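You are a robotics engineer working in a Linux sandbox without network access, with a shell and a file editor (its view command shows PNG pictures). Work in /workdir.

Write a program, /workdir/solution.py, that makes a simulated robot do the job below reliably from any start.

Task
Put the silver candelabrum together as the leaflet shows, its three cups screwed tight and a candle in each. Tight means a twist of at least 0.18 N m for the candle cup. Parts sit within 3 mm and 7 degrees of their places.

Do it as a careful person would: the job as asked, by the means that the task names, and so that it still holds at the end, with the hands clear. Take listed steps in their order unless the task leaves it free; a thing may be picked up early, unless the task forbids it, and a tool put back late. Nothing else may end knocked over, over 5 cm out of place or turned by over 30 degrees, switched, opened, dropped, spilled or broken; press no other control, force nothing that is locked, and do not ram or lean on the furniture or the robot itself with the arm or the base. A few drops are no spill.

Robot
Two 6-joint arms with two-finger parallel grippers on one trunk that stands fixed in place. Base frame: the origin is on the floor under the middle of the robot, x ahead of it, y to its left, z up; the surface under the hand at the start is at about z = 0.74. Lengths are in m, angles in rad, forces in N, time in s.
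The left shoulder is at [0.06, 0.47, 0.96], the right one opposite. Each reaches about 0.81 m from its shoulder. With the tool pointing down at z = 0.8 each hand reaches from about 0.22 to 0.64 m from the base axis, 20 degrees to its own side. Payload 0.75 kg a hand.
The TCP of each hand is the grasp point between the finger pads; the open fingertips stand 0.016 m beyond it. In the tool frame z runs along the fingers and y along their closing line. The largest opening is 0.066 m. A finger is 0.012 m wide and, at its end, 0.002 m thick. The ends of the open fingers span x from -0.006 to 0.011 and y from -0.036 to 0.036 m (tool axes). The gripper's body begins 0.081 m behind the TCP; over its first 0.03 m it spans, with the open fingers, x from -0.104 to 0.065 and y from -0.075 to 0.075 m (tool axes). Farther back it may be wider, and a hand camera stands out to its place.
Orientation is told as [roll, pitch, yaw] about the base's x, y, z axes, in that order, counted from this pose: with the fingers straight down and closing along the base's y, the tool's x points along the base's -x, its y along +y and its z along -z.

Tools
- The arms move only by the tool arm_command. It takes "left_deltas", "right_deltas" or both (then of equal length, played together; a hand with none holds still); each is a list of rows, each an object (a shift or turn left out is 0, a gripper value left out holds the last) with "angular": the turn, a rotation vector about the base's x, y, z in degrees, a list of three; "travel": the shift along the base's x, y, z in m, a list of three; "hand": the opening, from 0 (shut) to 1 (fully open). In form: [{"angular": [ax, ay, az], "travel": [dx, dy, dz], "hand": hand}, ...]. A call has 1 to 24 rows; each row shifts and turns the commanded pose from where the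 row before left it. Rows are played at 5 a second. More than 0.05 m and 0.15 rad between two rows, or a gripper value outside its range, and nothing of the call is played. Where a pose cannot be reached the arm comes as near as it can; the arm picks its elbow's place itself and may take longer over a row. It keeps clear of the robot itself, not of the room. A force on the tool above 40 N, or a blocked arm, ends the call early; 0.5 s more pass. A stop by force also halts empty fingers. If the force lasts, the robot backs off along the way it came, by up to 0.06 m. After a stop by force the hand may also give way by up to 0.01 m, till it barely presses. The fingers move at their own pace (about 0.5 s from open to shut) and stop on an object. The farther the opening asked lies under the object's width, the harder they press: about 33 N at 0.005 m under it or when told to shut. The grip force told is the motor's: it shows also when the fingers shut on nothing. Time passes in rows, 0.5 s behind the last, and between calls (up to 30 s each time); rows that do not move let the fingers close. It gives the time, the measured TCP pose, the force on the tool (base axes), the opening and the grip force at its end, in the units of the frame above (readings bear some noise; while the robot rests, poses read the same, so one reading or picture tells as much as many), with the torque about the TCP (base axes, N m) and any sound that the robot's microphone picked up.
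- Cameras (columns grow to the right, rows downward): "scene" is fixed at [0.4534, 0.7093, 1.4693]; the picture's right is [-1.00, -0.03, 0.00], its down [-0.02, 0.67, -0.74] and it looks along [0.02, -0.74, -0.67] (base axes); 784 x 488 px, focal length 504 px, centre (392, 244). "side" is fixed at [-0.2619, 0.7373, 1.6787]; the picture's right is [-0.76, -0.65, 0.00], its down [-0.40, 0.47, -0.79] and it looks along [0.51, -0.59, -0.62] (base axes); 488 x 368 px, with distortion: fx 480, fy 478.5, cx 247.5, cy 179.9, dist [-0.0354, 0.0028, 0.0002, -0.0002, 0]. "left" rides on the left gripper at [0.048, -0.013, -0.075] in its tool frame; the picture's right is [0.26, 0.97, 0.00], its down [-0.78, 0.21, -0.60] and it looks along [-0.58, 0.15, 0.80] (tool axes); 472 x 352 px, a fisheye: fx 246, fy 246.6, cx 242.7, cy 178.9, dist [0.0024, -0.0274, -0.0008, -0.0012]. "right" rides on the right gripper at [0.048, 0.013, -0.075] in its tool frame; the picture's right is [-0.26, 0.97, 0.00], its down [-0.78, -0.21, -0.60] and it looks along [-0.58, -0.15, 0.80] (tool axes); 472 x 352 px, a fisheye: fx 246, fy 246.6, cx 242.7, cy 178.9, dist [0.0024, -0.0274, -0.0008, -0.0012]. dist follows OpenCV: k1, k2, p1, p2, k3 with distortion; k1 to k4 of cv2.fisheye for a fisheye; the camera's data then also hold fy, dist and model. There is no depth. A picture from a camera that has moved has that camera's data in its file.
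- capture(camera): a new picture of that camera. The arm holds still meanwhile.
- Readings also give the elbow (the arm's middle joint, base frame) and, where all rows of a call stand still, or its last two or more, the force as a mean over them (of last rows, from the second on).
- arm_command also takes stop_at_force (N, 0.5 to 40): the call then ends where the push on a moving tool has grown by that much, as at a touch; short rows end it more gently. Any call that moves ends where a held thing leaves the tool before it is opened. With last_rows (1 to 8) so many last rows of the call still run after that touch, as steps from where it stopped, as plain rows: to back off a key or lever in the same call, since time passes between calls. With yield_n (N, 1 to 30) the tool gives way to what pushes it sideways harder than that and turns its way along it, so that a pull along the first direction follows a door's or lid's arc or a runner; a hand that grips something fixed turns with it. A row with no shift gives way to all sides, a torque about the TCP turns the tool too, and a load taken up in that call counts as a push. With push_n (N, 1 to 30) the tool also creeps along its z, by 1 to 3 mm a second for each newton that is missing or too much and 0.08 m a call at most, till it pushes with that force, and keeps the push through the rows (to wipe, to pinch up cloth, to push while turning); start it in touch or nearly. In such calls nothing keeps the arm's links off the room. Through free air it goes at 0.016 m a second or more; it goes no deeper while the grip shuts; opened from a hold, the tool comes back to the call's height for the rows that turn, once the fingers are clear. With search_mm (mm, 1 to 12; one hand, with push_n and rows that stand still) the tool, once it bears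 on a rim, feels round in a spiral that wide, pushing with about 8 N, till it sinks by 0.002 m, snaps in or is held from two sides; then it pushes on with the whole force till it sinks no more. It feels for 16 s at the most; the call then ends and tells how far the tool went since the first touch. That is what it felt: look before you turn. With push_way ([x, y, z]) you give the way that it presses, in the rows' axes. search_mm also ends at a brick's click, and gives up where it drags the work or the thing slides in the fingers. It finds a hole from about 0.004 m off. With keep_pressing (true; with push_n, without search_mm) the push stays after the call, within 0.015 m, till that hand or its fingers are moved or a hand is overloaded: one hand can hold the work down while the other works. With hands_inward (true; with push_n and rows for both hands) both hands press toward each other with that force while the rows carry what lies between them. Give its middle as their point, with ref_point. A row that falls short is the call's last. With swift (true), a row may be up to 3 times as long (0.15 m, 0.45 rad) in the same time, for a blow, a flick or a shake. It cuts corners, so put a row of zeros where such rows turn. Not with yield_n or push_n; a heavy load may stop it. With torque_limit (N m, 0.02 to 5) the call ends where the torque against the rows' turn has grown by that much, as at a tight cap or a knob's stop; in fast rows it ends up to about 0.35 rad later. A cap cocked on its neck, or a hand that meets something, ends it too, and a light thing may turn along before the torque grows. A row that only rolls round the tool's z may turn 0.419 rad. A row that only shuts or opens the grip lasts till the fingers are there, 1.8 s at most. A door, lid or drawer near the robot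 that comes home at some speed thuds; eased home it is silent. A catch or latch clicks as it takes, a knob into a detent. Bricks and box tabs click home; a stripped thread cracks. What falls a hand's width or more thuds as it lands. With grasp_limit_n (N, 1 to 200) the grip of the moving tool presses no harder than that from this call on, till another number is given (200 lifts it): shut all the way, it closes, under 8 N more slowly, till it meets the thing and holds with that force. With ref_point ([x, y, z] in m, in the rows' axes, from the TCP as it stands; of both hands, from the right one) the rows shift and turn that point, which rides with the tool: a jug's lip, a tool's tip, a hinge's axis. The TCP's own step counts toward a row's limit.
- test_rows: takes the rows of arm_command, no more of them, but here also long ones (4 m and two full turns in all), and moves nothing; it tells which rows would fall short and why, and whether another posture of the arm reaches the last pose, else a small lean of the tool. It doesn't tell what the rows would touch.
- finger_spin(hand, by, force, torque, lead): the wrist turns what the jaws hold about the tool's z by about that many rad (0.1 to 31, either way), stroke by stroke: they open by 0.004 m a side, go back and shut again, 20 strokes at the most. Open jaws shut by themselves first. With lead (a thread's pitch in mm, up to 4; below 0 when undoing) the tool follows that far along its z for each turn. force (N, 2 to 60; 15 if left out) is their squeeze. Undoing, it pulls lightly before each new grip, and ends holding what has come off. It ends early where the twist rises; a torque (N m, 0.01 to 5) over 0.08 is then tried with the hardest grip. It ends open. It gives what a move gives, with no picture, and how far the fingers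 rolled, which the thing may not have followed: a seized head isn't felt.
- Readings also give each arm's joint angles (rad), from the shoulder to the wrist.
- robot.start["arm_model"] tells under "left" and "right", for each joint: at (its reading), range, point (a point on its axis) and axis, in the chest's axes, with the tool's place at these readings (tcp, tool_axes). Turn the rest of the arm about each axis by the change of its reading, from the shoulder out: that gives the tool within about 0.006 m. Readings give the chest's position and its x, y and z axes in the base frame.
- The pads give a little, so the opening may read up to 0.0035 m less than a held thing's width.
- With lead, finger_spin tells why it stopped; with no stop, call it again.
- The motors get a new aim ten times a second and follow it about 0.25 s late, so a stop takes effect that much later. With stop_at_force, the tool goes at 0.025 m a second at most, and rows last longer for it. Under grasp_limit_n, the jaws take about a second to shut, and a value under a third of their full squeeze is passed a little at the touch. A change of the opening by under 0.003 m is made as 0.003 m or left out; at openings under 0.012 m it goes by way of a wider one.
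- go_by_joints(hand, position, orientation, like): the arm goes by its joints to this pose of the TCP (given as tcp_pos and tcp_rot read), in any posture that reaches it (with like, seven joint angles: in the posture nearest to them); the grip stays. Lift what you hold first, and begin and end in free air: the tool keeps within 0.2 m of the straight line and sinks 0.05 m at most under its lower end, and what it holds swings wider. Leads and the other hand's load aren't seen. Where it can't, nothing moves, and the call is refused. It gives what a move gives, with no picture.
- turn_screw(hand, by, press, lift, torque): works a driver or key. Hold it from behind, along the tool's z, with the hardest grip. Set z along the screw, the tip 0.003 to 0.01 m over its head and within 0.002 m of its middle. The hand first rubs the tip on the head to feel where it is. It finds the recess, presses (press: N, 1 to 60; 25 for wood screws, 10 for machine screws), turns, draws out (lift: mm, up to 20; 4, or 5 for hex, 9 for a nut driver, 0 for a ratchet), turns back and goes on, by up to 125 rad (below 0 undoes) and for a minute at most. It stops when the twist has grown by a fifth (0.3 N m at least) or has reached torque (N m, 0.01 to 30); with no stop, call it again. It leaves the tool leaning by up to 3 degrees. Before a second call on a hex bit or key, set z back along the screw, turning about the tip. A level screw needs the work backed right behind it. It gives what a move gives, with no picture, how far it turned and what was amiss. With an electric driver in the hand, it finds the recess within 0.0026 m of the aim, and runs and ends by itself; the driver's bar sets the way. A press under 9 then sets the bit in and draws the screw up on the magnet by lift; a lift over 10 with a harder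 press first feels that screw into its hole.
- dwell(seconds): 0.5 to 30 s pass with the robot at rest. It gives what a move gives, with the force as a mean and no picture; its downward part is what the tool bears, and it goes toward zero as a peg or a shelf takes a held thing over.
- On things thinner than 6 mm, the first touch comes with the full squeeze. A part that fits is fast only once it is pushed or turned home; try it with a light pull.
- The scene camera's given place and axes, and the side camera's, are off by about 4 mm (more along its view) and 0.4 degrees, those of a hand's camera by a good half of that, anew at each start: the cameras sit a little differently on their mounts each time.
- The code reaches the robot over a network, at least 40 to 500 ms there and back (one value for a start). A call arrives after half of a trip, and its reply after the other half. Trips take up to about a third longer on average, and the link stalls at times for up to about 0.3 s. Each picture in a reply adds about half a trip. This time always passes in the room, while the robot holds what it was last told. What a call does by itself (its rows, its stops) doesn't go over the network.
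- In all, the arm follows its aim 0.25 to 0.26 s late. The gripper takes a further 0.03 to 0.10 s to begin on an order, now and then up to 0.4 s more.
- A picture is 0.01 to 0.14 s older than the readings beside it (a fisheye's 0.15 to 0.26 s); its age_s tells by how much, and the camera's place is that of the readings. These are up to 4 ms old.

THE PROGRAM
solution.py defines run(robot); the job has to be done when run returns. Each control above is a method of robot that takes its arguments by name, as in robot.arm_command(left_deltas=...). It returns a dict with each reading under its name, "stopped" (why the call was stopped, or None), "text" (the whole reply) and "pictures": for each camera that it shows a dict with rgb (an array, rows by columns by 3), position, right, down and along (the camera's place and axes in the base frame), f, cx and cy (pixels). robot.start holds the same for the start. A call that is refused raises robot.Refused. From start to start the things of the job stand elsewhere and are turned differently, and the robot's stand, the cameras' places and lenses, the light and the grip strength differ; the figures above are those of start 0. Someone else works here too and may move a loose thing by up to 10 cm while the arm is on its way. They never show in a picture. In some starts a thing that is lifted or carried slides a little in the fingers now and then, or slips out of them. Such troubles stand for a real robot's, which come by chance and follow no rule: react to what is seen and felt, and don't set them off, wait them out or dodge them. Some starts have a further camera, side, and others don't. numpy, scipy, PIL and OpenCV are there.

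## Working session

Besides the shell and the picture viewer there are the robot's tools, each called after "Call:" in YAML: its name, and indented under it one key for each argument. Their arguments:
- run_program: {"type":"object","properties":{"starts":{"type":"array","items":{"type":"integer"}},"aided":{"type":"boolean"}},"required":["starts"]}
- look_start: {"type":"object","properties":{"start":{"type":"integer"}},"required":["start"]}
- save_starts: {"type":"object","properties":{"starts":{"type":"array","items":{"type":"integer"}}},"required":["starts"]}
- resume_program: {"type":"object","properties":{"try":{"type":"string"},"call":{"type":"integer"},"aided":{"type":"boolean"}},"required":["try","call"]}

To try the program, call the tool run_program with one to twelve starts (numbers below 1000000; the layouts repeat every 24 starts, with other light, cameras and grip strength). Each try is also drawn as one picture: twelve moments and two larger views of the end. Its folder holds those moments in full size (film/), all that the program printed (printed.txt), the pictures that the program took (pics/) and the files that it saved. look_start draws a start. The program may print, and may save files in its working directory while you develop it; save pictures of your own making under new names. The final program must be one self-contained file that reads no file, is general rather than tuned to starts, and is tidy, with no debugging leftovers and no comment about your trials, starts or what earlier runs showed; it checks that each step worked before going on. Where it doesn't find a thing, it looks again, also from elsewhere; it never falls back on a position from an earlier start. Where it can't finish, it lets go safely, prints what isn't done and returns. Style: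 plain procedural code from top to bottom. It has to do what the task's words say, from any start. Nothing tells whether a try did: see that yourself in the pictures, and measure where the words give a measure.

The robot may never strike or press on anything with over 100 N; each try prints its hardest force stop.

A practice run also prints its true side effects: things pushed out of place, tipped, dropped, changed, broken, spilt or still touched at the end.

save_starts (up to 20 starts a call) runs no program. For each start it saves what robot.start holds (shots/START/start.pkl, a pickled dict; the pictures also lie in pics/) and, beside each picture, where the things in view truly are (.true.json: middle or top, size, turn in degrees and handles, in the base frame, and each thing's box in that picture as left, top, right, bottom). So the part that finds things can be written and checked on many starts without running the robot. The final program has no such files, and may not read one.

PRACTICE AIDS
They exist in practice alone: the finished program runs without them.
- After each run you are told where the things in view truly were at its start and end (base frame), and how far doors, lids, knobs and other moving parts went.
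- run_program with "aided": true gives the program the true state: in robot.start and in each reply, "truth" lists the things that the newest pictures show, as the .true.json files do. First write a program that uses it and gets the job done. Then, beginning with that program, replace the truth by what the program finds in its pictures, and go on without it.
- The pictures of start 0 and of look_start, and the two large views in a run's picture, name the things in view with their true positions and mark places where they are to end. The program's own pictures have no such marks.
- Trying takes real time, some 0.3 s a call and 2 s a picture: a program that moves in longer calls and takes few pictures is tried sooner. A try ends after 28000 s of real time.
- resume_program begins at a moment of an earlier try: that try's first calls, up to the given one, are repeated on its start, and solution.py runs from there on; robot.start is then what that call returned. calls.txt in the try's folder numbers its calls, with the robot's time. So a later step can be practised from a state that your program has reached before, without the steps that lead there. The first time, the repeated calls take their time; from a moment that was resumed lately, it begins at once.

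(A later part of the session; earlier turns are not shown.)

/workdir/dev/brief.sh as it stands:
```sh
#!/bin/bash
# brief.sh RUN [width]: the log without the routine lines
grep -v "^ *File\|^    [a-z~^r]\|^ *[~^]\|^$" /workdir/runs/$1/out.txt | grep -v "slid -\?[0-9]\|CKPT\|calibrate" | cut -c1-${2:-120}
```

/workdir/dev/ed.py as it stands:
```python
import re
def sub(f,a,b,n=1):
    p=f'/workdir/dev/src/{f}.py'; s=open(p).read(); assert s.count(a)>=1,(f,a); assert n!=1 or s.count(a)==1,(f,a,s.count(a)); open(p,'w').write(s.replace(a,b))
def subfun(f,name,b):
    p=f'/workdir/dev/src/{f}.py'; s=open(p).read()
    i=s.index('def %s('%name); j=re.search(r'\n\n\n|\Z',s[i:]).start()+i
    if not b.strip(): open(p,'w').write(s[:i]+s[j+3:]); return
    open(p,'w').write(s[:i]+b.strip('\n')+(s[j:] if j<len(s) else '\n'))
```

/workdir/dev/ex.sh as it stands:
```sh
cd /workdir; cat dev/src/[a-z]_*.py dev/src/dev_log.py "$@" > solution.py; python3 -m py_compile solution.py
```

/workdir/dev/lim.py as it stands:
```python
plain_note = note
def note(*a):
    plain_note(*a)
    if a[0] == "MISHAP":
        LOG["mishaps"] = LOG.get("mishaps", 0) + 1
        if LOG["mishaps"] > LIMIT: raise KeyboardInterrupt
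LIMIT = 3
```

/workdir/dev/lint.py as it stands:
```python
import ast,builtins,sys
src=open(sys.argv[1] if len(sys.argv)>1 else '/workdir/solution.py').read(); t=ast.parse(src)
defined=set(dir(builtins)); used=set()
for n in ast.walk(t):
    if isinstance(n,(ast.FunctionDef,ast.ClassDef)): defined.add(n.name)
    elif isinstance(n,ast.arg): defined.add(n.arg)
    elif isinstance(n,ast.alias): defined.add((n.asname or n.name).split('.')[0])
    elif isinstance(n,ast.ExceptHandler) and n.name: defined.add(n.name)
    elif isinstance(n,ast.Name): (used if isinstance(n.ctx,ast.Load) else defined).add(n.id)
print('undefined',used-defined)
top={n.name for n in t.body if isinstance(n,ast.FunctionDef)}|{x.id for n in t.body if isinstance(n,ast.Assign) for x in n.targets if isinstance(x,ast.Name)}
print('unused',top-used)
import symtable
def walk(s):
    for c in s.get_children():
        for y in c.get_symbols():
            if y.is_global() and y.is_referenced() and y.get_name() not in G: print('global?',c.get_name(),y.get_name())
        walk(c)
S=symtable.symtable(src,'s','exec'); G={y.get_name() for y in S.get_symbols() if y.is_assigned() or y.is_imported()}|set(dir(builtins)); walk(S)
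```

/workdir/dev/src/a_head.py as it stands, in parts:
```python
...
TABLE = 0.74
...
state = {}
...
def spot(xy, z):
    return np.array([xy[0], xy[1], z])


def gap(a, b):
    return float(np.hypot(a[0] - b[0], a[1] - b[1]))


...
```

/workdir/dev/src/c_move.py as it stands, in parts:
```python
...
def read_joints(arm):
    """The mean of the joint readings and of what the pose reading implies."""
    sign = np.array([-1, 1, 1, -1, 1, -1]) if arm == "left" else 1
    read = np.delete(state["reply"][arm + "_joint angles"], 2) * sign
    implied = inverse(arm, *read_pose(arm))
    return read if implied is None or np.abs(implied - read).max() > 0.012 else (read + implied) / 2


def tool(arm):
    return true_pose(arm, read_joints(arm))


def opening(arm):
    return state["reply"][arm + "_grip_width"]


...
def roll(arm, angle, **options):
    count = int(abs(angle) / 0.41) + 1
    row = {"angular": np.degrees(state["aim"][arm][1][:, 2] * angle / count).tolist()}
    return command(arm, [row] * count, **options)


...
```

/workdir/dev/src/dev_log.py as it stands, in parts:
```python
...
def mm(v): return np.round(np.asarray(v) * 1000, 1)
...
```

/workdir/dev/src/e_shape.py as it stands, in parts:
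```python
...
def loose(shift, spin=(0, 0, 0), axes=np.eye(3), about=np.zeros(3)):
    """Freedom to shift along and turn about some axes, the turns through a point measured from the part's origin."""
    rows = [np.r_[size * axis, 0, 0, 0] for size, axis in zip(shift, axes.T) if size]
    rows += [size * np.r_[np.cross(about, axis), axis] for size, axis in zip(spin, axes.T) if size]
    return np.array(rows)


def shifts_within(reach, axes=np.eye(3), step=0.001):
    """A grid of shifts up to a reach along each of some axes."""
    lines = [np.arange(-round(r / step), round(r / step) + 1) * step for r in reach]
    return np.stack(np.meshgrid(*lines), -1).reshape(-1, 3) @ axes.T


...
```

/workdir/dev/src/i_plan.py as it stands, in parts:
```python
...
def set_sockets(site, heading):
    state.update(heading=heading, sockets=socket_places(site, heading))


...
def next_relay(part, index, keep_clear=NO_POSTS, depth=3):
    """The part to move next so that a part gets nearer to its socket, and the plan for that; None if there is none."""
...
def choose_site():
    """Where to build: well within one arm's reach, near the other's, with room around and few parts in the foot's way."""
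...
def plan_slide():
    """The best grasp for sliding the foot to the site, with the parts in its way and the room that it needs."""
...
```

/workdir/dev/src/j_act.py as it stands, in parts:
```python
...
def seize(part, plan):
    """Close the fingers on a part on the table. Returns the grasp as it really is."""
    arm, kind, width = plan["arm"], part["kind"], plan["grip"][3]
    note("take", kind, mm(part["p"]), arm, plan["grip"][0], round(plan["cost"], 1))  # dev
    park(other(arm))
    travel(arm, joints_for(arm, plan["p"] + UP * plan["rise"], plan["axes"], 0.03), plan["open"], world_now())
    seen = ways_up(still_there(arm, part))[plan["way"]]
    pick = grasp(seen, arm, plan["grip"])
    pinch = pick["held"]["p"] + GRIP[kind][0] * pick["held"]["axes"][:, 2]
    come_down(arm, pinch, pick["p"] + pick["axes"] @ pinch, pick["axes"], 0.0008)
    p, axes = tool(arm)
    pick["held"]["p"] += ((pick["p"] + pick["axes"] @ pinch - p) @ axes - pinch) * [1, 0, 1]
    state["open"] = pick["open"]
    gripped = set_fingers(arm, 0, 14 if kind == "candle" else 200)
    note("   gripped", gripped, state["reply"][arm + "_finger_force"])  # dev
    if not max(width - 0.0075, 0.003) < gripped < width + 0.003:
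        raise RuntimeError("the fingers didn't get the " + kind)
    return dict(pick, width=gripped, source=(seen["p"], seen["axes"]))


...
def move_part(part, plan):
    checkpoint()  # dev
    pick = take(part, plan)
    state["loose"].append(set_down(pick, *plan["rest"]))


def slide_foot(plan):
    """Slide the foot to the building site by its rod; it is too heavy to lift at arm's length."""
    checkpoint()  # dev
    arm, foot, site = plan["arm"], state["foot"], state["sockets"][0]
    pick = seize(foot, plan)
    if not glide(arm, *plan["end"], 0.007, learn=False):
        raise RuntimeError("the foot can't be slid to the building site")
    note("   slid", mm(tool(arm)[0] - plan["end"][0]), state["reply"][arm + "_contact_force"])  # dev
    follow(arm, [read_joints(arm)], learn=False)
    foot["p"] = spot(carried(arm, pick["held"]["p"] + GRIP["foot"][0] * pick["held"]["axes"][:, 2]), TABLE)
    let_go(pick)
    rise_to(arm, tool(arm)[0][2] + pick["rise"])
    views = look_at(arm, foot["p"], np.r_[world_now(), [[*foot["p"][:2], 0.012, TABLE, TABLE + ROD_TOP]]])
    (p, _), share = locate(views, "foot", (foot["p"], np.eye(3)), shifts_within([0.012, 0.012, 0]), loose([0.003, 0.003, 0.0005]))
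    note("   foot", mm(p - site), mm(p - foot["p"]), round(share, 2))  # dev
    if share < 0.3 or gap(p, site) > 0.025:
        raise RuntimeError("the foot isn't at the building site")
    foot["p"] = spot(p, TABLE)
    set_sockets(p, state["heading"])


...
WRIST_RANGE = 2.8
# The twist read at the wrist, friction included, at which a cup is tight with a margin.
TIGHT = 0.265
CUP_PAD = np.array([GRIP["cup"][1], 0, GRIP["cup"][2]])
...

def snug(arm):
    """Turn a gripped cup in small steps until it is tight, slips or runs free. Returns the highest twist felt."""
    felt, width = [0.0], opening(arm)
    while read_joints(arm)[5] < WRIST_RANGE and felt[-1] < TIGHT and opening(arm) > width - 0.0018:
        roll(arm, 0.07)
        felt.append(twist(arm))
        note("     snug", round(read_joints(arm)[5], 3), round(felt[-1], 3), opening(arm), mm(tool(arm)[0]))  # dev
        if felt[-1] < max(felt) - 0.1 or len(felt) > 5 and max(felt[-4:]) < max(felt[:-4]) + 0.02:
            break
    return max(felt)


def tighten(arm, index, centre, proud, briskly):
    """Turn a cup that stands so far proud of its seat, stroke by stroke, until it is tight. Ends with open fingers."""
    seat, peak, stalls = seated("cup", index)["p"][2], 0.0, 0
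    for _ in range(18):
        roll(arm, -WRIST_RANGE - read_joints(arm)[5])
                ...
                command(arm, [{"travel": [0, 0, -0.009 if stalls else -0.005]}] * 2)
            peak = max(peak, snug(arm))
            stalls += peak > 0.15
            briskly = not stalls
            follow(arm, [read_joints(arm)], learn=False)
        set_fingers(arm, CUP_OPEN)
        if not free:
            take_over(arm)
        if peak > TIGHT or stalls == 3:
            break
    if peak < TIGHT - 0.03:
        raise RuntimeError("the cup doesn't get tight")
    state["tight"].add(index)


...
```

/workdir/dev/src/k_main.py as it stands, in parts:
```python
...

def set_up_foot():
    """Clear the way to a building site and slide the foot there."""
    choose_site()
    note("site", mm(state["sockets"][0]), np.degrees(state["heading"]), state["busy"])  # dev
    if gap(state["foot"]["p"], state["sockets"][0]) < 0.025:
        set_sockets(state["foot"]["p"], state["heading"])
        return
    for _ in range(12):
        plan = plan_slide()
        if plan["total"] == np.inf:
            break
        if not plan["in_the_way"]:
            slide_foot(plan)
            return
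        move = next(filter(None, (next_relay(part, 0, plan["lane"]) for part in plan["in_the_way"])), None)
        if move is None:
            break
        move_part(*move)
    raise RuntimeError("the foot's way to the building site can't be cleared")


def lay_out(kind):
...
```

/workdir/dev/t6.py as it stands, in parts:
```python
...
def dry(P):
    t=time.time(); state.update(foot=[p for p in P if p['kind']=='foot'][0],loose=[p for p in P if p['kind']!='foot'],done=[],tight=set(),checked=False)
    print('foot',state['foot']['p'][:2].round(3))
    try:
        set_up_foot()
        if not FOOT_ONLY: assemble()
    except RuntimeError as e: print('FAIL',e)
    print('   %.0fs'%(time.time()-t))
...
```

```bash
cd /workdir && bash dev/brief.sh 026_start53 170 | head -70; bash dev/brief.sh 026_start51 170 | head -50
```

```text
 147.6   76 found [('knop', [501.5, 209.9], 1.0, 0.91), ('collar', [580.4, 160.3], 1.0, 0.86), ('cup', [440.2, -75.8], 1.0, 0.81), ('riser', [354.3, 88.9], 1.0, 0.81), ('
 147.6   76 site [360. -80. 740.] 315.0 right
 147.6   76 take cup [440.2 -75.8 740.1] right ('full', 20) 0.4
 184.2   79    there [-0.5  0.1 -0. ] 0.83
 191.6   84    down [-0.7 -0.1  2.8]
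 193.0   85    gripped 0.032 28.8
 195.2   86 set down cup [ 500. -370.  740.]
 204.2   89    hold [ 0.   0.2 -0.1] -0.3 0.63
 209.8   92    down [-0.4 -0.1 -0.8]
 214.5   95 take candle [374.4 -61.7 740.5] right ('full', 20) 0.3
 227.2   98    there [-0.3  0.2  0. ] 0.67
 234.4  103    down [-0.2  0.1 -0.3]
 236.4  104    gripped 0.0195 12.1
 239.0  105 set down candle [ 510. -540.  740.]
 243.7  107    hold [ 0.1  0.  -0.6] 0.6 0.62
 249.7  111    down [-0.1 -0.1 -1.3]
 254.7  114 take candle [378.  -15.7 740.4] right ('full', 45) 0.2
 264.3  116    there [-0.2  0.8 -0. ] 0.87
 270.2  119    down [ 0.4  0.5 -1. ]
 272.2  120    gripped 0.0192 13.8
 274.9  121 set down candle [ 410. -330.  740.]
 284.9  124    hold [-0.5  0.3  2.3] -3.8 0.44
 290.0  127    down [ 1.7 -0.2  1. ]
 295.3  130 take foot [490.4  44.5 740. ] left ('slide',) 1.7
 308.7  134    there [ 5.1 -0.1  0.1] 0.45
 316.1  138    down [-0.5  0.  -0.8]
 317.5  139    gripped 0.0022 29.1
 317.5  139 MISHAP Traceback (most recent call last):
RuntimeError: the fingers didn't get the foot
 464.9  214 found [('knop', [501.3, 209.7], 1.0, 0.8), ('cup', [527.1, -461.4], 1.0, 0.79), ('collar', [580.3, 160.0], 1.0, 0.73), ('cup', [500.0, -369.8], 1.0, 0.76), ('
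 464.9  214 site [360. -80. 740.] 315.0 right
 464.9  214 take foot [490.3  45.  740. ] left ('slide',) 1.7
 500.1  217    there [ 1.5  0.5 -0. ] 0.52
 506.6  220    down [ 0.3 -0.7  1.2]
 507.9  221    gripped 0.0026 29.1
 507.9  221 MISHAP Traceback (most recent call last):
RuntimeError: the fingers didn't get the foot
 655.5  296 found [('knop', [501.4, 209.5], 1.0, 0.83), ('collar', [580.4, 159.9], 1.0, 0.76), ('cup', [499.8, -369.7], 1.0, 0.78), ('riser', [354.1, 89.0], 1.0, 0.82), (
 655.5  296 site [360. -80. 740.] 315.0 right
 655.5  296 take foot [490.   45.2 740. ] left ('slide',) 1.7
 692.7  299    there [ 3.7  0.2 -0. ] 0.47
 699.9  303    down [ 0.3 -0.3  0.1]
 701.3  304    gripped 0.0026 29.0
 701.3  304 MISHAP Traceback (most recent call last):
RuntimeError: the fingers didn't get the foot
 849.4  379 found [('knop', [501.3, 209.6], 1.0, 0.81), ('cup', [499.9, -369.6], 1.0, 0.77), ('riser', [354.2, 88.9], 1.0, 0.82), ('collar', [580.1, 159.9], 1.0, 0.75), (
 849.4  379 site [360. -80. 740.] 315.0 right
 849.4  379 take foot [490.1  45.1 740. ] left ('slide',) 1.7
 887.1  382    there [1.4 0.7 0. ] 0.52
 893.9  385    down [-0.2  0.1 -1.3]
 895.3  386    gripped 0.0035 28.9
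 902.5  388    slid [ 7.9  8.  -5.4] [-0.2, 14.3, 0.7]
 916.4  395    foot [3.5 6.8 0.9] [-2.8  0.3  0.9] 0.59
 916.4  395 take collar [580.1 159.9 740.3] left ('full', 35) 0.6
 932.7  397    there [0.5 0.5 0. ] 0.93
 937.9  400    down [0.2 0.3 0.8]
 939.4  401    gripped 0.0358 29.0
 957.6  409    hold [ 0.6  0.5 -0.5] 0.1 0.67
 957.6  409    sight (-2, 4) rod [-0.2 -0.7 -0. ] 0.48
 967.0  416    down [ 0.7 -0.6  0.7]
 969.7  417    feel 0.0 [-0.7  1.1 -6.8]
 985.2  426    seated [-0.2  0.5  0.7] 0.82
 989.0  427 take stem [607.1  63.  739.9] left ('full', 35) 1.5
 993.1  429    there [ 0.3 -0.2  0.2] 0.55
 998.3  432    down [ 0.2  0.7 -0.5]
1000.2  433    gripped 0.0381 28.6
1014.0  440    hold [ 1.7  0.1 -1. ] 0.3 0.36
1014.0  440    sight (-3, 3) rod [0.  1.4 1. ] 0.5
1018.8  443    down [ 0.3  0.2 -1.4]
1021.2  444    feel 0.0 [-0.6  1.  -9.1]
 139.5   76 found [('cup', [646.3, -103.1], 1.0, 0.85), ('riser', [342.3, 414.3], 1.0, 0.87), ('cup', [584.0, -276.5], 1.0, 0.85), ('collar', [609.6, 28.6], 1.0, 0.82), (
 139.5   76 site [400. -70. 740.] 119.99999999999999 right
 139.5   76 take nozzle [438.6 -81.  739.6] right ('full', 20) 0.2
 174.8   78    there [ 0.1  1.3 -0. ] 0.93
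 179.3   81    down [-0.5 -0.3 -0.6]
 181.2   82    gripped 0.0383 33.1
 183.3   83 set down nozzle [ 450. -480.  740.]
 187.4   85    hold [-0.4  0.  -0.6] -0.2 0.49
 192.1   88    down [-0.9  0.6 -1.4]
 196.6   91 take foot [440.7  36.4 740. ] right ('slide',) 1.6
 202.3   93    there [-0.2  2.  -0. ] 0.36
 213.4  101    down [-0.2 -0.3 -1.9]
 214.7  102    gripped 0.0029 32.8
 214.7  102 MISHAP Traceback (most recent call last):
RuntimeError: the fingers didn't get the foot
 352.6  176 found [('cup', [646.0, -103.1], 1.0, 0.85), ('collar', [609.7, 28.6], 1.0, 0.83), ('riser', [342.3, 414.2], 1.0, 0.87), ('cup', [584.0, -276.5], 1.0, 0.86), (
 352.6  176 site [400. -70. 740.] 119.99999999999999 right
 352.6  176 take foot [440.1  36.5 740. ] right ('slide',) 1.6
 388.1  178    there [ 0.6  3.1 -0. ] 0.36
 393.9  181    down [-0.3 -0.   1.4]
 395.2  182    gripped 0.0023 32.7
 395.2  182 MISHAP Traceback (most recent call last):
RuntimeError: the fingers didn't get the foot
 533.3  256 found [('cup', [646.1, -102.9], 1.0, 0.87), ('cup', [584.0, -276.6], 1.0, 0.88), ('collar', [609.6, 28.4], 1.0, 0.83), ('riser', [342.6, 414.3], 1.0, 0.82), (
 533.3  256 site [400. -70. 740.] 119.99999999999999 right
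 533.3  256 take foot [440.1  36.5 740. ] right ('slide',) 1.6
 566.3  258    there [ 0.1  2.9 -0. ] 0.4
 572.4  261    down [ 0.2 -0.4 -0.3]
 573.8  262    gripped 0.0023 32.9
 573.8  262 MISHAP Traceback (most recent call last):
RuntimeError: the fingers didn't get the foot
 712.0  336 found [('cup', [646.1, -103.1], 1.0, 0.84), ('cup', [584.0, -276.6], 1.0, 0.83), ('riser', [342.4, 414.2], 1.0, 0.86), ('collar', [609.6, 28.6], 1.0, 0.8), ('
 712.0  336 site [400. -70. 740.] 119.99999999999999 right
 712.0  336 take foot [440.6  36.9 740. ] right ('slide',) 1.6
 747.5  338    there [0.2 2.2 0. ] 0.36
 753.5  341    down [ 0.5 -0.5  1.1]
 754.8  342    gripped 0.0026 33.4
 754.8  342 MISHAP Traceback (most recent call last):
RuntimeError: the fingers didn't get the foot
 754.8  342 Traceback (most recent call last):
RuntimeError: the fingers didn't get the foot
During handling of the above exception, another exception occurred:
Traceback (most recent call last):
KeyboardInterrupt
 754.8  342 END [] set() cpu 145
```

```bash
cd /workdir && cat > /tmp/p1.py <<'EOF'
exec(open('/workdir/dev/ed.py').read())
sub('j_act', "max(width - 0.0075, 0.003) < gripped", "max(width - 0.0075, 0.0012) < gripped")
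sub('j_act', '''    arm, foot, site = plan["arm"], state["foot"], state["sockets"][0]
    pick = seize(foot, plan)''', '''    arm, foot = plan["arm"], state["foot"]
    pick = seize(foot, plan)''')
sub('j_act', "shifts_within([0.012, 0.012, 0]), loose([0.003, 0.003, 0.0005]))", "shifts_within([0.03, 0.03, 0]), loose([0.003, 0.003, 0.0005]))")
sub('j_act', '''    note("   foot", mm(p - site), mm(p - foot["p"]), round(share, 2))  # dev
    if share < 0.3 or gap(p, site) > 0.025:
        raise RuntimeError("the foot isn't at the building site")
    foot["p"] = spot(p, TABLE)
    set_sockets(p, state["heading"])
''', '''    note("   foot", mm(p - state["sockets"][0]), mm(p - foot["p"]), round(share, 2))  # dev
    if share < 0.3:
        raise RuntimeError("the foot isn't where it was slid to")
    foot["p"] = spot(p, TABLE)
''')
subfun('k_main', 'set_up_foot', '''
def set_up_foot():
    """Clear the way to a building site and slide the foot there."""
    choose_site()
    note("site", mm(state["sockets"][0]), np.degrees(state["heading"]), state["busy"])  # dev
    for _ in range(14):
        if gap(state["foot"]["p"], state["sockets"][0]) < 0.025:
            set_sockets(state["foot"]["p"], state["heading"])
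            return
        plan = plan_slide()
        if plan["total"] == np.inf:
            break
        if not plan["in_the_way"]:
            slide_foot(plan)
            continue
        move = next(filter(None, (next_relay(part, 0, plan["lane"]) for part in plan["in_the_way"])), None)
        if move is None:
            break
        move_part(*move)
    raise RuntimeError("the foot's way to the building site can't be cleared")
''')
subfun('j_act', 'twist', '')
sub('j_act', "TIGHT = 0.265", "TIGHT = 0.3")
subfun('j_act', 'snug', '''
def snug(arm):
    """Turn a gripped cup in small steps until it is tight, slips or gets no tighter. Returns the highest twist felt.

    The twist fades once the wrist stands still and its readings are noisy, so it is the mean of two fresh ones.
    """
    readings, felt, width = [0.0], [0.0], opening(arm)
    while read_joints(arm)[5] < WRIST_RANGE and felt[-1] < TIGHT and opening(arm) > width - 0.0018:
        roll(arm, 0.07)
        readings.append(state["reply"][arm + "_ft_torque"][2])
        felt.append(np.mean(readings[-2:]))
        note("     snug", round(read_joints(arm)[5], 3), readings[-1], opening(arm), mm(tool(arm)[0]))  # dev
        if felt[-1] < max(felt) - 0.12 or len(readings) > 9 and np.mean(readings[-4:]) < np.mean(readings[-8:-4]) + 0.005:
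            break
    return max(felt)
''')
sub('j_act', '''        if peak > TIGHT or stalls == 3:
            break
    if peak < TIGHT - 0.03:''', '''        if peak >= TIGHT or stalls == 4:
            break
    if peak < TIGHT - 0.04:''')
EOF
python3 /tmp/p1.py && sed -i 's/^LIMIT = .*/LIMIT = 4/' dev/lim.py && bash dev/ex.sh dev/lim.py && python3 dev/lint.py; grep -n "def snug" -B8 -A3 dev/src/j_act.py
cat > dev/mon.sh <<'EOF'
#!/bin/bash
while true; do echo "$(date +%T) $(free -m | awk '/Mem/{print $3,$7}') $(ps -eo rss,pcpu,comm --sort=-rss | head -13 | awk '/python/{printf "%d/%d ", $1/1024,$2}')"; sleep 20; done
EOF
chmod +x dev/mon.sh; (nohup dev/mon.sh > /tmp/mon.txt 2>&1 &) ; free -m; nproc
```

```text
undefined set()
unused {'restore', 'real_run'}
377-
378-WRIST_RANGE = 2.8
379-# The twist read at the wrist, friction included, at which a cup is tight with a margin.
380-TIGHT = 0.3
381-CUP_PAD = np.array([GRIP["cup"][1], 0, GRIP["cup"][2]])
382-CUP_OPEN = 0.043
383-
384-
385:def snug(arm):
386-    """Turn a gripped cup in small steps until it is tight, slips or gets no tighter. Returns the highest twist felt.
387-
388-    The twist fades once the wrist stands still and its readings are noisy, so it is the mean of two fresh ones.
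               total        used        free      shared  buff/cache   available
Mem:            3984         343        3661          13         206        3640
Swap:              0           0           0
2
```

Call:
run_program:
  starts: [55,56,58,59,60,62]

```text
start 55: the program ran to its end; ended at 1192 s after 547 calls; force stops 0; side effects: none; picture: runs/029_start55/film.png
truly, at the start (base frame, m): candelabrum foot middle [0.406, 0.159, 0.822], turned -179.0 degrees; reel collar middle [0.361, 0.273, 0.748], turned -110.0 degrees; fluted stem middle [0.428, 0.371, 0.764], turned -80.0 degrees; gilt knop middle [0.51, 0.411, 0.749], turned -110.0 degrees; silver branch middle [0.668, 0.282, 0.753], turned -84.0 degrees; plain riser middle [0.559, 0.132, 0.753], turned -104.0 degrees; drip pan middle [0.354, -0.292, 0.745], turned -93.0 degrees; gilt nozzle middle [0.684, -0.314, 0.751], turned -114.0 degrees; red candle middle [0.471, -0.231, 0.779], turned -36.0 degrees; drip pan middle [0.302, -0.147, 0.745], turned -90.0 degrees; gilt nozzle middle [0.633, -0.05, 0.751], turned 121.0 degrees; red candle middle [0.54, -0.105, 0.779], turned -160.0 degrees; drip pan middle [0.458, -0.085, 0.745], turned -5.0 degrees; gilt nozzle middle [0.387, -0.197, 0.751], turned -178.0 degrees; red candle middle [0.522, -0.219, 0.779], turned 125.0 degrees; candle cup middle [0.533, -0.041, 0.758], turned -116.0 degrees
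truly, at the end (base frame, m): candelabrum foot middle [0.365, -0.038, 0.822], turned -177.0 degrees; reel collar middle [0.365, -0.039, 0.774], turned 59.0 degrees; fluted stem middle [0.365, -0.039, 0.806], turned 88.0 degrees; gilt knop middle [0.364, -0.038, 0.839], turned -63.0 degrees; silver branch middle [0.668, 0.282, 0.753], turned -84.0 degrees; plain riser middle [0.559, 0.132, 0.753], turned -104.0 degrees; drip pan middle [0.354, -0.292, 0.745], turned -93.0 degrees; gilt nozzle middle [0.684, -0.314, 0.751], turned -114.0 degrees; red candle middle [0.471, -0.231, 0.779], turned -36.0 degrees; drip pan middle [0.302, -0.147, 0.745], turned -90.0 degrees; gilt nozzle middle [0.633, -0.05, 0.751], turned 121.0 degrees; red candle middle [0.53, -0.464, 0.779], turned -71.0 degrees; drip pan middle [0.382, 0.109, 0.745], turned -50.0 degrees; gilt nozzle middle [0.387, -0.197, 0.751], turned -178.0 degrees; red candle middle [0.522, -0.219, 0.779], turned 125.0 degrees; candle cup middle [0.461, 0.209, 0.758], turned -27.0 degrees
Starting over: a branch is missing or out of reach
Starting over: a branch is missing or out of reach
Starting over: a branch is missing or out of reach
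Starting over: a branch is missing or out of reach
Starting over: a branch is missing or out of reach
CRASH

start 56: the program ran to its end; ended at 1899 s after 957 calls; force stops 0; side effects: none; picture: runs/029_start56/film.png
truly, at the start (base frame, m): candelabrum foot middle [0.523, -0.034, 0.822], turned -7.0 degrees; reel collar middle [0.329, 0.209, 0.748], turned -93.0 degrees; fluted stem middle [0.453, 0.086, 0.764], turned -169.0 degrees; gilt knop middle [0.437, 0.374, 0.749], turned 61.0 degrees; silver branch middle [0.596, 0.34, 0.753], turned 136.0 degrees; plain riser middle [0.301, -0.044, 0.753], turned 85.0 degrees; drip pan middle [0.386, -0.076, 0.745], turned 155.0 degrees; gilt nozzle middle [0.693, -0.342, 0.751], turned 123.0 degrees; red candle middle [0.597, 0.083, 0.779], turned 107.0 degrees; drip pan middle [0.344, 0.049, 0.745], turned 68.0 degrees; gilt nozzle middle [0.528, -0.228, 0.751], turned -140.0 degrees; red candle middle [0.415, -0.144, 0.779], turned -40.0 degrees; drip pan middle [0.314, -0.249, 0.745], turned -160.0 degrees; gilt nozzle middle [0.37, -0.358, 0.751], turned -22.0 degrees; red candle middle [0.542, -0.328, 0.779], turned -118.0 degrees; candle cup middle [0.646, -0.222, 0.758], turned 62.0 degrees
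truly, at the end (base frame, m): candelabrum foot middle [0.366, -0.08, 0.822], turned -15.0 degrees; reel collar middle [0.365, -0.08, 0.774], turned 138.0 degrees; fluted stem middle [0.366, -0.079, 0.806], turned -124.0 degrees; gilt knop middle [0.365, -0.08, 0.839], turned -99.0 degrees; silver branch middle [0.366, -0.08, 0.856], turned 147.0 degrees; plain riser middle [0.366, -0.08, 0.879], turned -142.0 degrees; drip pan middle [0.366, -0.08, 0.897], turned 53.0 degrees; gilt nozzle middle [0.45, -0.134, 0.903], turned -177.0 degrees; red candle middle [0.597, 0.083, 0.779], turned 107.0 degrees; drip pan middle [0.282, -0.026, 0.875], turned 104.0 degrees; gilt nozzle middle [0.281, -0.026, 0.903], turned 24.0 degrees; red candle middle [0.415, -0.144, 0.779], turned -40.0 degrees; drip pan middle [0.449, -0.133, 0.875], turned 118.0 degrees; gilt nozzle middle [0.366, -0.08, 0.925], turned -94.0 degrees; red candle middle [0.366, -0.081, 0.946], turned 32.0 degrees; candle cup middle [0.366, -0.08, 0.912], turned -64.0 degrees
Starting over: stopped in row 7 (left hand): the held thing left the tool; the commanded pose is now the measured one
Starting over: the right arm has no clear way
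Starting over: a candle is missing or out of reach
Starting over: a candle is missing or out of reach
Starting over: a candle is missing or out of reach
CRASH

start 58: the program ran to its end; ended at 1498 s after 815 calls; force stops 0; side effects: none; picture: runs/029_start58/film.png
truly, at the start (base frame, m): candelabrum foot middle [0.488, 0.082, 0.822], turned 6.0 degrees; reel collar middle [0.561, 0.187, 0.748], turned 93.0 degrees; fluted stem middle [0.319, 0.055, 0.764], turned 143.0 degrees; gilt knop middle [0.363, 0.186, 0.749], turned 145.0 degrees; silver branch middle [0.597, 0.3, 0.753], turned -24.0 degrees; plain riser middle [0.627, -0.049, 0.753], turned -173.0 degrees; drip pan middle [0.425, -0.05, 0.745], turned -131.0 degrees; gilt nozzle middle [0.457, -0.38, 0.751], turned -89.0 degrees; red candle middle [0.712, -0.356, 0.779], turned 96.0 degrees; drip pan middle [0.502, -0.14, 0.745], turned -131.0 degrees; gilt nozzle middle [0.638, -0.11, 0.751], turned -132.0 degrees; red candle middle [0.704, -0.251, 0.779], turned 24.0 degrees; drip pan middle [0.398, -0.179, 0.745], turned 178.0 degrees; gilt nozzle middle [0.515, -0.234, 0.751], turned 4.0 degrees; red candle middle [0.432, -0.311, 0.779], turned 49.0 degrees; candle cup middle [0.318, -0.148, 0.758], turned -53.0 degrees
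truly, at the end (base frame, m): candelabrum foot middle [0.359, -0.066, 0.822], turned -65.0 degrees; reel collar middle [0.359, -0.066, 0.774], turned -40.0 degrees; fluted stem middle [0.359, -0.066, 0.806], turned 12.0 degrees; gilt knop middle [0.359, -0.067, 0.839], turned -32.0 degrees; silver branch middle [0.359, -0.067, 0.856], turned -101.0 degrees; plain riser middle [0.359, -0.067, 0.879], turned 76.0 degrees; drip pan middle [0.378, 0.031, 0.875], turned 39.0 degrees; gilt nozzle middle [0.457, -0.38, 0.751], turned -89.0 degrees; red candle middle [0.712, -0.356, 0.779], turned 96.0 degrees; drip pan middle [0.341, -0.165, 0.875], turned 140.0 degrees; gilt nozzle middle [0.638, -0.11, 0.751], turned -132.0 degrees; red candle middle [0.704, -0.251, 0.779], turned 24.0 degrees; drip pan middle [0.358, -0.067, 0.897], turned 121.0 degrees; gilt nozzle middle [0.515, -0.234, 0.751], turned 4.0 degrees; red candle middle [0.432, -0.311, 0.779], turned 49.0 degrees; candle cup middle [0.318, -0.148, 0.758], turned -53.0 degrees
Starting over: the right arm has no clear way
Starting over: the right arm has no clear way
Starting over: the right arm has no clear way
Starting over: the right arm has no clear way
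Starting over: the right arm has no clear way
CRASH

start 59: the program ran to its end; ended at 2984 s after 1682 calls; force stops 0; side effects: none; picture: runs/029_start59/film.png
truly, at the start (base frame, m): candelabrum foot middle [0.386, -0.041, 0.822], turned 109.0 degrees; reel collar middle [0.364, 0.205, 0.748], turned -127.0 degrees; fluted stem middle [0.542, 0.066, 0.764], turned 166.0 degrees; gilt knop middle [0.323, 0.092, 0.749], turned -177.0 degrees; silver branch middle [0.542, 0.268, 0.753], turned -122.0 degrees; plain riser middle [0.34, 0.354, 0.753], turned -155.0 degrees; drip pan middle [0.51, -0.229, 0.745], turned 57.0 degrees; gilt nozzle middle [0.309, -0.423, 0.751], turned -127.0 degrees; red candle middle [0.715, -0.336, 0.779], turned -65.0 degrees; drip pan middle [0.306, -0.342, 0.745], turned 10.0 degrees; gilt nozzle middle [0.515, -0.329, 0.751], turned -6.0 degrees; red candle middle [0.525, -0.489, 0.779], turned -115.0 degrees; drip pan middle [0.331, -0.54, 0.745], turned 48.0 degrees; gilt nozzle middle [0.418, -0.22, 0.751], turned -156.0 degrees; red candle middle [0.636, -0.223, 0.779], turned -13.0 degrees; candle cup middle [0.518, -0.142, 0.758], turned -179.0 degrees
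truly, at the end (base frame, m): candelabrum foot middle [0.358, -0.077, 0.822], turned 14.0 degrees; reel collar middle [0.359, -0.078, 0.774], turned -167.0 degrees; fluted stem middle [0.359, -0.078, 0.806], turned 5.0 degrees; gilt knop middle [0.358, -0.078, 0.839], turned 142.0 degrees; silver branch middle [0.358, -0.078, 0.856], turned 37.0 degrees; plain riser middle [0.358, -0.077, 0.879], turned -79.0 degrees; drip pan middle [0.359, -0.078, 0.897], turned 100.0 degrees; gilt nozzle middle [0.309, -0.423, 0.751], turned -127.0 degrees; red candle middle [0.715, -0.336, 0.779], turned -65.0 degrees; drip pan middle [0.278, -0.138, 0.875], turned -171.0 degrees; gilt nozzle middle [0.515, -0.329, 0.751], turned -6.0 degrees; red candle middle [0.525, -0.489, 0.779], turned -115.0 degrees; drip pan middle [0.439, -0.018, 0.875], turned 92.0 degrees; gilt nozzle middle [0.418, -0.22, 0.751], turned -156.0 degrees; red candle middle [0.636, -0.223, 0.779], turned -13.0 degrees; candle cup middle [0.482, -0.401, 0.758], turned 2.0 degrees
Starting over: the stem isn't where it was
Starting over: a cup is missing or out of reach
Starting over: a cup is missing or out of reach
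Starting over: a cup is missing or out of reach
Starting over: a cup is missing or out of reach
CRASH

start 60: the program ran to its end; ended at 1795 s after 967 calls; force stops 0; side effects: none; picture: runs/029_start60/film.png
truly, at the start (base frame, m): candelabrum foot middle [0.562, 0.117, 0.822], turned 7.0 degrees; reel collar middle [0.364, 0.026, 0.748], turned -178.0 degrees; fluted stem middle [0.533, 0.486, 0.764], turned 4.0 degrees; gilt knop middle [0.573, 0.237, 0.749], turned -63.0 degrees; silver branch middle [0.558, 0.266, 0.753], turned -6.0 degrees; plain riser middle [0.455, -0.008, 0.753], turned -41.0 degrees; drip pan middle [0.351, -0.28, 0.745], turned -82.0 degrees; gilt nozzle middle [0.407, 0.16, 0.751], turned -127.0 degrees; red candle middle [0.552, -0.026, 0.779], turned -152.0 degrees; drip pan middle [0.297, -0.176, 0.745], turned -157.0 degrees; gilt nozzle middle [0.391, -0.036, 0.751], turned 68.0 degrees; red candle middle [0.459, -0.312, 0.779], turned -166.0 degrees; drip pan middle [0.462, -0.208, 0.745], turned 94.0 degrees; gilt nozzle middle [0.644, -0.045, 0.751], turned 36.0 degrees; red candle middle [0.63, -0.21, 0.779], turned 33.0 degrees; candle cup middle [0.663, -0.131, 0.758], turned -167.0 degrees
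truly, at the end (base frame, m): candelabrum foot middle [0.376, -0.096, 0.822], turned -25.0 degrees; reel collar middle [0.375, -0.096, 0.774], turned 108.0 degrees; fluted stem middle [0.375, -0.096, 0.806], turned -31.0 degrees; gilt knop middle [0.376, -0.095, 0.839], turned 108.0 degrees; silver branch middle [0.376, -0.095, 0.856], turned -54.0 degrees; plain riser middle [0.376, -0.095, 0.879], turned 91.0 degrees; drip pan middle [0.317, -0.015, 0.875], turned -112.0 degrees; gilt nozzle middle [0.317, -0.015, 0.903], turned -45.0 degrees; red candle middle [0.376, -0.095, 0.946], turned -149.0 degrees; drip pan middle [0.376, -0.095, 0.897], turned 7.0 degrees; gilt nozzle middle [0.436, -0.175, 0.903], turned 143.0 degrees; red candle middle [0.435, -0.175, 0.924], turned -1.0 degrees; drip pan middle [0.434, -0.176, 0.875], turned -103.0 degrees; gilt nozzle middle [0.376, -0.096, 0.925], turned 0.0 degrees; red candle middle [0.317, -0.015, 0.924], turned 47.0 degrees; candle cup middle [0.317, -0.015, 0.89], turned 112.0 degrees

start 62: the program ran to its end; ended at 1817 s after 1003 calls; force stops 0; side effects: none; picture: runs/029_start62/film.png
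truly, at the start (base frame, m): candelabrum foot middle [0.537, 0.074, 0.822], turned -61.0 degrees; reel collar middle [0.358, 0.371, 0.748], turned -51.0 degrees; fluted stem middle [0.375, 0.23, 0.764], turned -34.0 degrees; gilt knop middle [0.455, 0.296, 0.749], turned 15.0 degrees; silver branch middle [0.602, 0.355, 0.753], turned 91.0 degrees; plain riser middle [0.31, 0.43, 0.753], turned 109.0 degrees; drip pan middle [0.36, 0.002, 0.745], turned 26.0 degrees; gilt nozzle middle [0.461, 0.225, 0.751], turned -114.0 degrees; red candle middle [0.603, -0.296, 0.779], turned -104.0 degrees; drip pan middle [0.356, -0.333, 0.745], turned 141.0 degrees; gilt nozzle middle [0.467, -0.186, 0.751], turned -30.0 degrees; red candle middle [0.54, -0.059, 0.779], turned -178.0 degrees; drip pan middle [0.346, -0.171, 0.745], turned -61.0 degrees; gilt nozzle middle [0.709, -0.221, 0.751], turned -156.0 degrees; red candle middle [0.579, 0.24, 0.779], turned -63.0 degrees; candle cup middle [0.301, 0.234, 0.758], turned -155.0 degrees
truly, at the end (base frame, m): candelabrum foot middle [0.37, -0.076, 0.822], turned -95.0 degrees; reel collar middle [0.37, -0.075, 0.774], turned 61.0 degrees; fluted stem middle [0.37, -0.076, 0.806], turned -165.0 degrees; gilt knop middle [0.37, -0.076, 0.839], turned 77.0 degrees; silver branch middle [0.37, -0.076, 0.856], turned 106.0 degrees; plain riser middle [0.37, -0.076, 0.879], turned -146.0 degrees; drip pan middle [0.398, -0.171, 0.875], turned -61.0 degrees; gilt nozzle middle [0.343, 0.02, 0.903], turned 126.0 degrees; red candle middle [0.398, -0.173, 0.924], turned -119.0 degrees; drip pan middle [0.37, -0.076, 0.897], turned -29.0 degrees; red candle middle [0.369, -0.077, 0.946], turned 108.0 degrees; drip pan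 middle [0.344, 0.02, 0.875], turned 6.0 degrees; gilt nozzle middle [0.369, -0.076, 0.925], turned -81.0 degrees; red candle middle [0.343, 0.019, 0.924], turned -62.0 degrees; candle cup middle [0.343, 0.02, 0.89], turned -89.0 degrees; candle cup middle [0.37, -0.076, 0.912], turned -31.0 degrees
Starting over: the branch isn't to be seen on its seat
Starting over: the cup isn't on its thread
```

```bash
cd /workdir; sort -k2 -n /tmp/mon.txt | tail -3; head -2 /tmp/mon.txt; tail -2 /tmp/mon.txt; for s in 55 58; do echo == $s; bash dev/brief.sh 029_start$s 150 | tail -32; done
```

```text
01:40:06 3399 585 541/14 539/14 539/15 536/16 523/12 488/11 14/0 14/0 14/0 14/0 14/0 
01:40:26 3475 509 541/16 539/16 539/17 538/14 536/17 510/14 14/0 14/0 14/0 14/0 14/0 
01:40:46 3478 506 541/18 539/17 539/18 538/16 536/19 510/16 14/0 14/0 14/0 14/0 14/0 
01:36:45 344 3640 14/0 
01:37:05 325 3659 14/0 
02:50:11 274 3710 14/0 
02:50:31 274 3710 14/0 
== 55
 510.1  223    down [0.8 0.8 0. ]
 512.4  224    feel 0.0 [ 0.7 -0.3 -6.8]
 528.1  233    seated [ 0.3 -0.6 -0. ] 0.81
 531.2  234 take knop [509.8 411.8 740.1] left ('full', 20) 0.5
 536.4  236    there [ 0.7 -0.1 -0.1] 0.89
 541.0  239    down [-0.3  0.5 -0.6]
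 542.3  240    gripped 0.0314 33.3
 556.5  247    hold [ 0.7  0.5 -0.2] 0.6 0.59
 556.5  247    sight (-3, 3) rod [-0.1 -1.3 -0.4] 0.44
 565.2  254    down [-0.5  0.8 -2. ]
 567.4  255    feel 0.0 [-0.1  0.4 -7.9]
 578.1  262    seated [-0.6  0.6 -0.4] 0.7
 580.5  263 MISHAP Traceback (most recent call last):
RuntimeError: a branch is missing or out of reach
 718.4  337 found [('riser', [559.1, 133.4], 1.0, 0.87), ('cup', [406.3, -430.1], 1.0, 0.8), ('cup', [509.0, -360.5], 1.0, 0.79), ('cup', [461.0, 210.
 718.4  337 MISHAP Traceback (most recent call last):
RuntimeError: a branch is missing or out of reach
 875.7  407 found [('riser', [559.2, 133.3], 1.0, 0.87), ('cup', [508.8, -360.3], 1.0, 0.82), ('cup', [406.4, -430.2], 1.0, 0.78), ('candle', [531.0, 
 875.7  407 MISHAP Traceback (most recent call last):
RuntimeError: a branch is missing or out of reach
1033.7  477 found [('riser', [559.1, 133.1], 1.0, 0.89), ('cup', [508.7, -360.5], 1.0, 0.82), ('cup', [406.3, -430.2], 1.0, 0.8), ('cup', [461.0, 209.
1033.7  477 MISHAP Traceback (most recent call last):
RuntimeError: a branch is missing or out of reach
1191.7  547 found [('riser', [559.3, 133.2], 1.0, 0.88), ('cup', [508.9, -360.4], 1.0, 0.81), ('cup', [406.3, -430.2], 1.0, 0.8), ('cup', [460.9, 210.
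1191.7  547 MISHAP Traceback (most recent call last):
RuntimeError: a branch is missing or out of reach
1191.7  547 Traceback (most recent call last):
RuntimeError: a branch is missing or out of reach
During handling of the above exception, another exception occurred:
Traceback (most recent call last):
KeyboardInterrupt
1191.7  547 END 3 set() cpu 230
== 58
1097.3  586      snug -1.922 0.22 0.0315 [359.1 -69.5 924.6]
1098.1  587      snug -1.85 0.26 0.0315 [359.1 -69.2 924.5]
1098.9  588      snug -1.778 0.25 0.0315 [359.4 -69.4 924.5]
1099.7  589      snug -1.717 0.31 0.0315 [359.4 -69.4 925. ]
1100.5  590      snug -1.64 0.31 0.0315 [359.1 -69.2 924.9]
1106.4  596    seated [-2.5  0.9 -0.8] 0.37
1114.4  602    pans [0.48 0.22 0.07]
1114.4  602    heading [ -29.2 -101.2] 0.41
1114.4  602 take cup [ 316.8 -150.1  739.8] right ('tips', 45) 3.5
1114.4  602 MISHAP Traceback (most recent call last):
RuntimeError: the right arm has no clear way
1239.7  675 found [('cup', [548.5, 489.3], 1.0, 0.78), ('candle', [709.6, -360.1], 1.0, 0.82), ('candle', [430.0, -313.1], 1.0, 0.78), ('nozzle', [455
1239.7  675    pans [0.4  0.27 0.09]
1239.7  675 take cup [ 316.6 -149.9  739.8] right ('tips', 45) 3.3
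1239.7  675 MISHAP Traceback (most recent call last):
RuntimeError: the right arm has no clear way
1368.3  745 found [('cup', [548.3, 489.4], 1.0, 0.79), ('candle', [429.9, -313.1], 1.0, 0.79), ('candle', [709.3, -360.0], 1.0, 0.8), ('nozzle', [454.
1368.3  745    pans [0.4  0.25 0.09]
1368.3  745 take cup [ 316.8 -149.8  740.6] right ('full', 45) 2.8
1368.3  745 MISHAP Traceback (most recent call last):
RuntimeError: the right arm has no clear way
1497.9  815 found [('cup', [548.5, 489.6], 1.0, 0.78), ('candle', [709.6, -359.7], 1.0, 0.83), ('candle', [430.0, -312.9], 1.0, 0.78), ('nozzle', [455
1497.9  815    pans [0.38 0.26 0.09]
1497.9  815 take cup [ 316.6 -149.6  740.4] right ('full', 45) 3.0
1497.9  815 MISHAP Traceback (most recent call last):
RuntimeError: the right arm has no clear way
1497.9  815 Traceback (most recent call last):
RuntimeError: the right arm has no clear way
During handling of the above exception, another exception occurred:
Traceback (most recent call last):
KeyboardInterrupt
1497.9  815 END 9 {0} cpu 190
```

```bash
cd /workdir && for s in 56 59; do echo == $s; bash dev/brief.sh 029_start$s 150 | grep -n -B9 -A3 "MISHAP" | cut -c1-170 | head -90; done
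```

```text
== 56
90- 701.2  345    sight (-3, 3) seat [-0.1  0.   0. ] 0.58
91- 707.0  349    down [0.2 0.  0.6]
92- 710.5  350    feel 0.0 [  0.6   0.5 -16.7]
93- 715.1  354    seated [ 1.3 -1.1 -4.1] 0.52
94- 715.1  354 take pan [343.1  48.6 739.6] left ('full', 20) 0.6
95- 727.6  358    there [0.6 0.1 0.5] 0.56
96- 732.2  361    down [ 0.1 -0.5  0.4]
97- 734.0  362    gripped 0.0513 32.8
98- 736.5  363 left 7 {} stopped in row 7 (left hand): the held thing left the tool; the commanded pose is now the measured one []
99: 736.5  363 MISHAP Traceback (most recent call last):
100-RuntimeError: stopped in row 7 (left hand): the held thing left the tool; the commanded pose is now the measured one
101- 876.1  437 found [('cup', [463.0, -334.1], 1.0, 0.83), ('cup', [410.7, -259.1], 1.0, 0.78), ('cup', [559.8, -408.4], 1.0, 0.75), ('nozzle', [369.3, -
102- 876.1  437    pans [0.56 0.36 0.18]
--
205-1510.0  760    there [-0.1  0.9 -0. ] 0.63
206-1515.0  763    down [ 0.  -0.6  0.4]
207-1516.9  764    gripped 0.0194 11.9
208-1532.9  772    hold [-1.1  0.  -2. ] 0.8 0.52
209-1532.9  772    sight (-3, 3) nozzle [-0.1 -1.4 -0.5] 0.71
210-1541.7  779    down [ 0.3  0.3 -0.5]
211-1544.1  780    feel 0.0 [ 0.7  0.1 -8.8]
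212-1549.5  784    seated [-0.2 -0.3  0.2] 0.49
213-1551.4  785 take candle [ 414.  -145.3  740. ] right ('tips', 60) 4.2
214:1551.4  785 MISHAP Traceback (most recent call last):
215-RuntimeError: the right arm has no clear way
216-1670.0  845 found [('candle', [597.2, 82.2], 1.0, 0.79), ('foot', [364.6, -80.6], 1.0, 0.52), ('candle', [422.3, 564.1], -0.03, 0.45)]
217-1670.0  845    pans [0.43 0.27 0.08]
218:1670.0  845 MISHAP Traceback (most recent call last):
219-RuntimeError: a candle is missing or out of reach
220-1784.8  901 found [('candle', [596.4, 82.3], 1.0, 0.83), ('foot', [364.8, -80.8], 1.0, 0.51), ('candle', [353.3, 563.4], 0.01, 0.41)]
221-1784.8  901    pans [0.42 0.27 0.07]
222:1784.8  901 MISHAP Traceback (most recent call last):
223-RuntimeError: a candle is missing or out of reach
224-1899.3  957 found [('candle', [597.3, 82.5], 1.0, 0.8), ('foot', [364.8, -80.8], 1.0, 0.51), ('candle', [426.1, 564.1], -0.05, 0.45)]
225-1899.3  957    pans [0.43 0.27 0.08]
226:1899.3  957 MISHAP Traceback (most recent call last):
227-RuntimeError: a candle is missing or out of reach
228-1899.3  957 Traceback (most recent call last):
229-RuntimeError: a candle is missing or out of reach
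== 59
32- 337.7  159    down [ 0.5  0.3 -0.7]
33- 339.0  160    gripped 0.0358 32.4
34- 352.4  167    hold [0.  0.3 0.8] -0.2 0.69
35- 352.4  167    sight (-2, 4) rod [-1.   1.2 -0. ] 0.45
36- 360.0  174    down [ 0.7  0.2 -0.2]
37- 362.3  175    feel 0.0 [ 0.6  0.5 -7.5]
38- 375.6  184    seated [ 0.7 -0.5  0. ] 0.82
39- 378.9  185 take stem [538.4  68.5 739.6] left ('full', 35) 0.6
40- 383.7  187    there [ 1.7 -2.2 -0. ] 0.02
41: 383.7  187 MISHAP Traceback (most recent call last):
42-RuntimeError: the stem isn't where it was
43- 513.8  261 found [('riser', [335.6, 355.0], 1.0, 0.86), ('cup', [438.9, -559.0], 1.0, 0.74), ('cup', [481.3, -399.2], 1.0, 0.74), ('knop', [319.3, 93
44- 513.8  261 take stem [446.4  86.9 739.6] left ('full', 35) 0.3
--
182-1247.5  662    hold [-0.6  0.2 -0.1] 0.1 0.63
183-1251.9  665    down [0.3 0.5 0.3]
184-1257.1  668 take cup [ 390.2 -560.1  740. ] right ('full', 20) 0.3
185-1262.5  670    there [-0.1  0.1 -0.2] 0.67
186-1267.8  674    down [-0.3  0.7 -1.1]
187-1269.5  675    gripped 0.0317 33.2
188-1271.6  676 set down cup [ 370. -320.  740.]
189-1274.5  678    hold [-0.1  0.1  0.3] -0.1 0.56
190-1279.2  681    down [-0.2 -0.1 -0.4]
191:1284.4  684 MISHAP Traceback (most recent call last):
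192-RuntimeError: a cup is missing or out of reach
193-1413.3  758 found [('cup', [481.3, -399.2], 1.0, 0.69), ('nozzle', [416.4, -218.7], 1.0, 0.77), ('candle', [714.5, -333.4], 1.0, 0.78), ('cup', [369.4
194-1413.3  758    pans [0.46 0.32 0.12]
--
298-1817.4  993    hold [-0.2 -0.  -0.5] -0.2 0.61
299-1822.0  996    down [-1.6 -0.5 -1.1]
300-1827.2  999 take cup [ 388.8 -560.3  740. ] right ('full', 20) 0.4
301-1832.5 1001    there [ 0.5  0.4 -0.2] 0.71
302-1837.8 1005    down [-0.6  0.   0.7]
303-1839.0 1006    gripped 0.0317 32.8
304-1841.0 1007 set down cup [ 370. -320.  740.]
305-1843.8 1009    hold [ 0.2  0.1 -0. ] 0.1 0.57
306-1848.1 1012    down [0.3 0.2 0.7]
307:1853.5 1015 MISHAP Traceback (most recent call last):
308-RuntimeError: a cup is missing or out of reach
309-1982.6 1089 found [('cup', [481.5, -399.1], 1.0, 0.74), ('candle', [525.5, -487.5], 1.0, 0.76), ('nozzle', [514.5, -326.9], 1.0, 0.77), ('nozzle', [41
310-1982.6 1089    pans [0.43 0.3  0.13]
--
414-2381.5 1330    hold [-0.3  0.1  0.3] -0.4 0.63
415-2386.0 1333    down [-0.5  0.2  0.2]
416-2391.3 1336 take cup [ 387.8 -559.5  740. ] right ('full', 20) 0.4
417-2396.0 1338    there [ 0.1  0.2 -0.3] 0.69
418-2400.6 1341    down [-0.4  0.1 -0.5]
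419-2401.8 1342    gripped 0.0314 32.8
420-2403.8 1343 set down cup [ 370. -320.  740.]
421-2406.7 1345    hold [-0.1  0.1 -0.4] -0.1 0.57
422-2411.2 1348    down [ 0.1 -0.6  0.7]
423:2416.5 1351 MISHAP Traceback (most recent call last):
424-RuntimeError: a cup is missing or out of reach
425-2545.0 1425 found [('cup', [481.2, -398.8], 1.0, 0.7), ('nozzle', [416.4, -218.5], 1.0, 0.81), ('nozzle', [514.5, -327.1], 1.0, 0.77), ('candle', [714
426-2545.0 1425    pans [0.45 0.3  0.12]
--
530-2948.4 1661    hold [-0.   0.1 -0. ] -0.2 0.64
531-2952.8 1664    down [0.5 0.3 0.8]
532-2958.0 1667 take cup [ 387.3 -560.2  740. ] right ('full', 20) 0.4
533-2962.9 1669    there [-0.   0.  -0.3] 0.71
534-2967.3 1672    down [ 0.1  0.4 -0.4]
535-2968.6 1673    gripped 0.0314 33.5
536-2970.6 1674 set down cup [ 370. -320.  740.]
537-2973.4 1676    hold [ 0.1  0.1 -0.3] 0.0 0.56
538-2978.1 1679    down [-0.3 -0.9 -1. ]
539:2983.6 1682 MISHAP Traceback (most recent call last):
540-RuntimeError: a cup is missing or out of reach
541-2983.6 1682 Traceback (most recent call last):
542-RuntimeError: a cup is missing or out of reach
```

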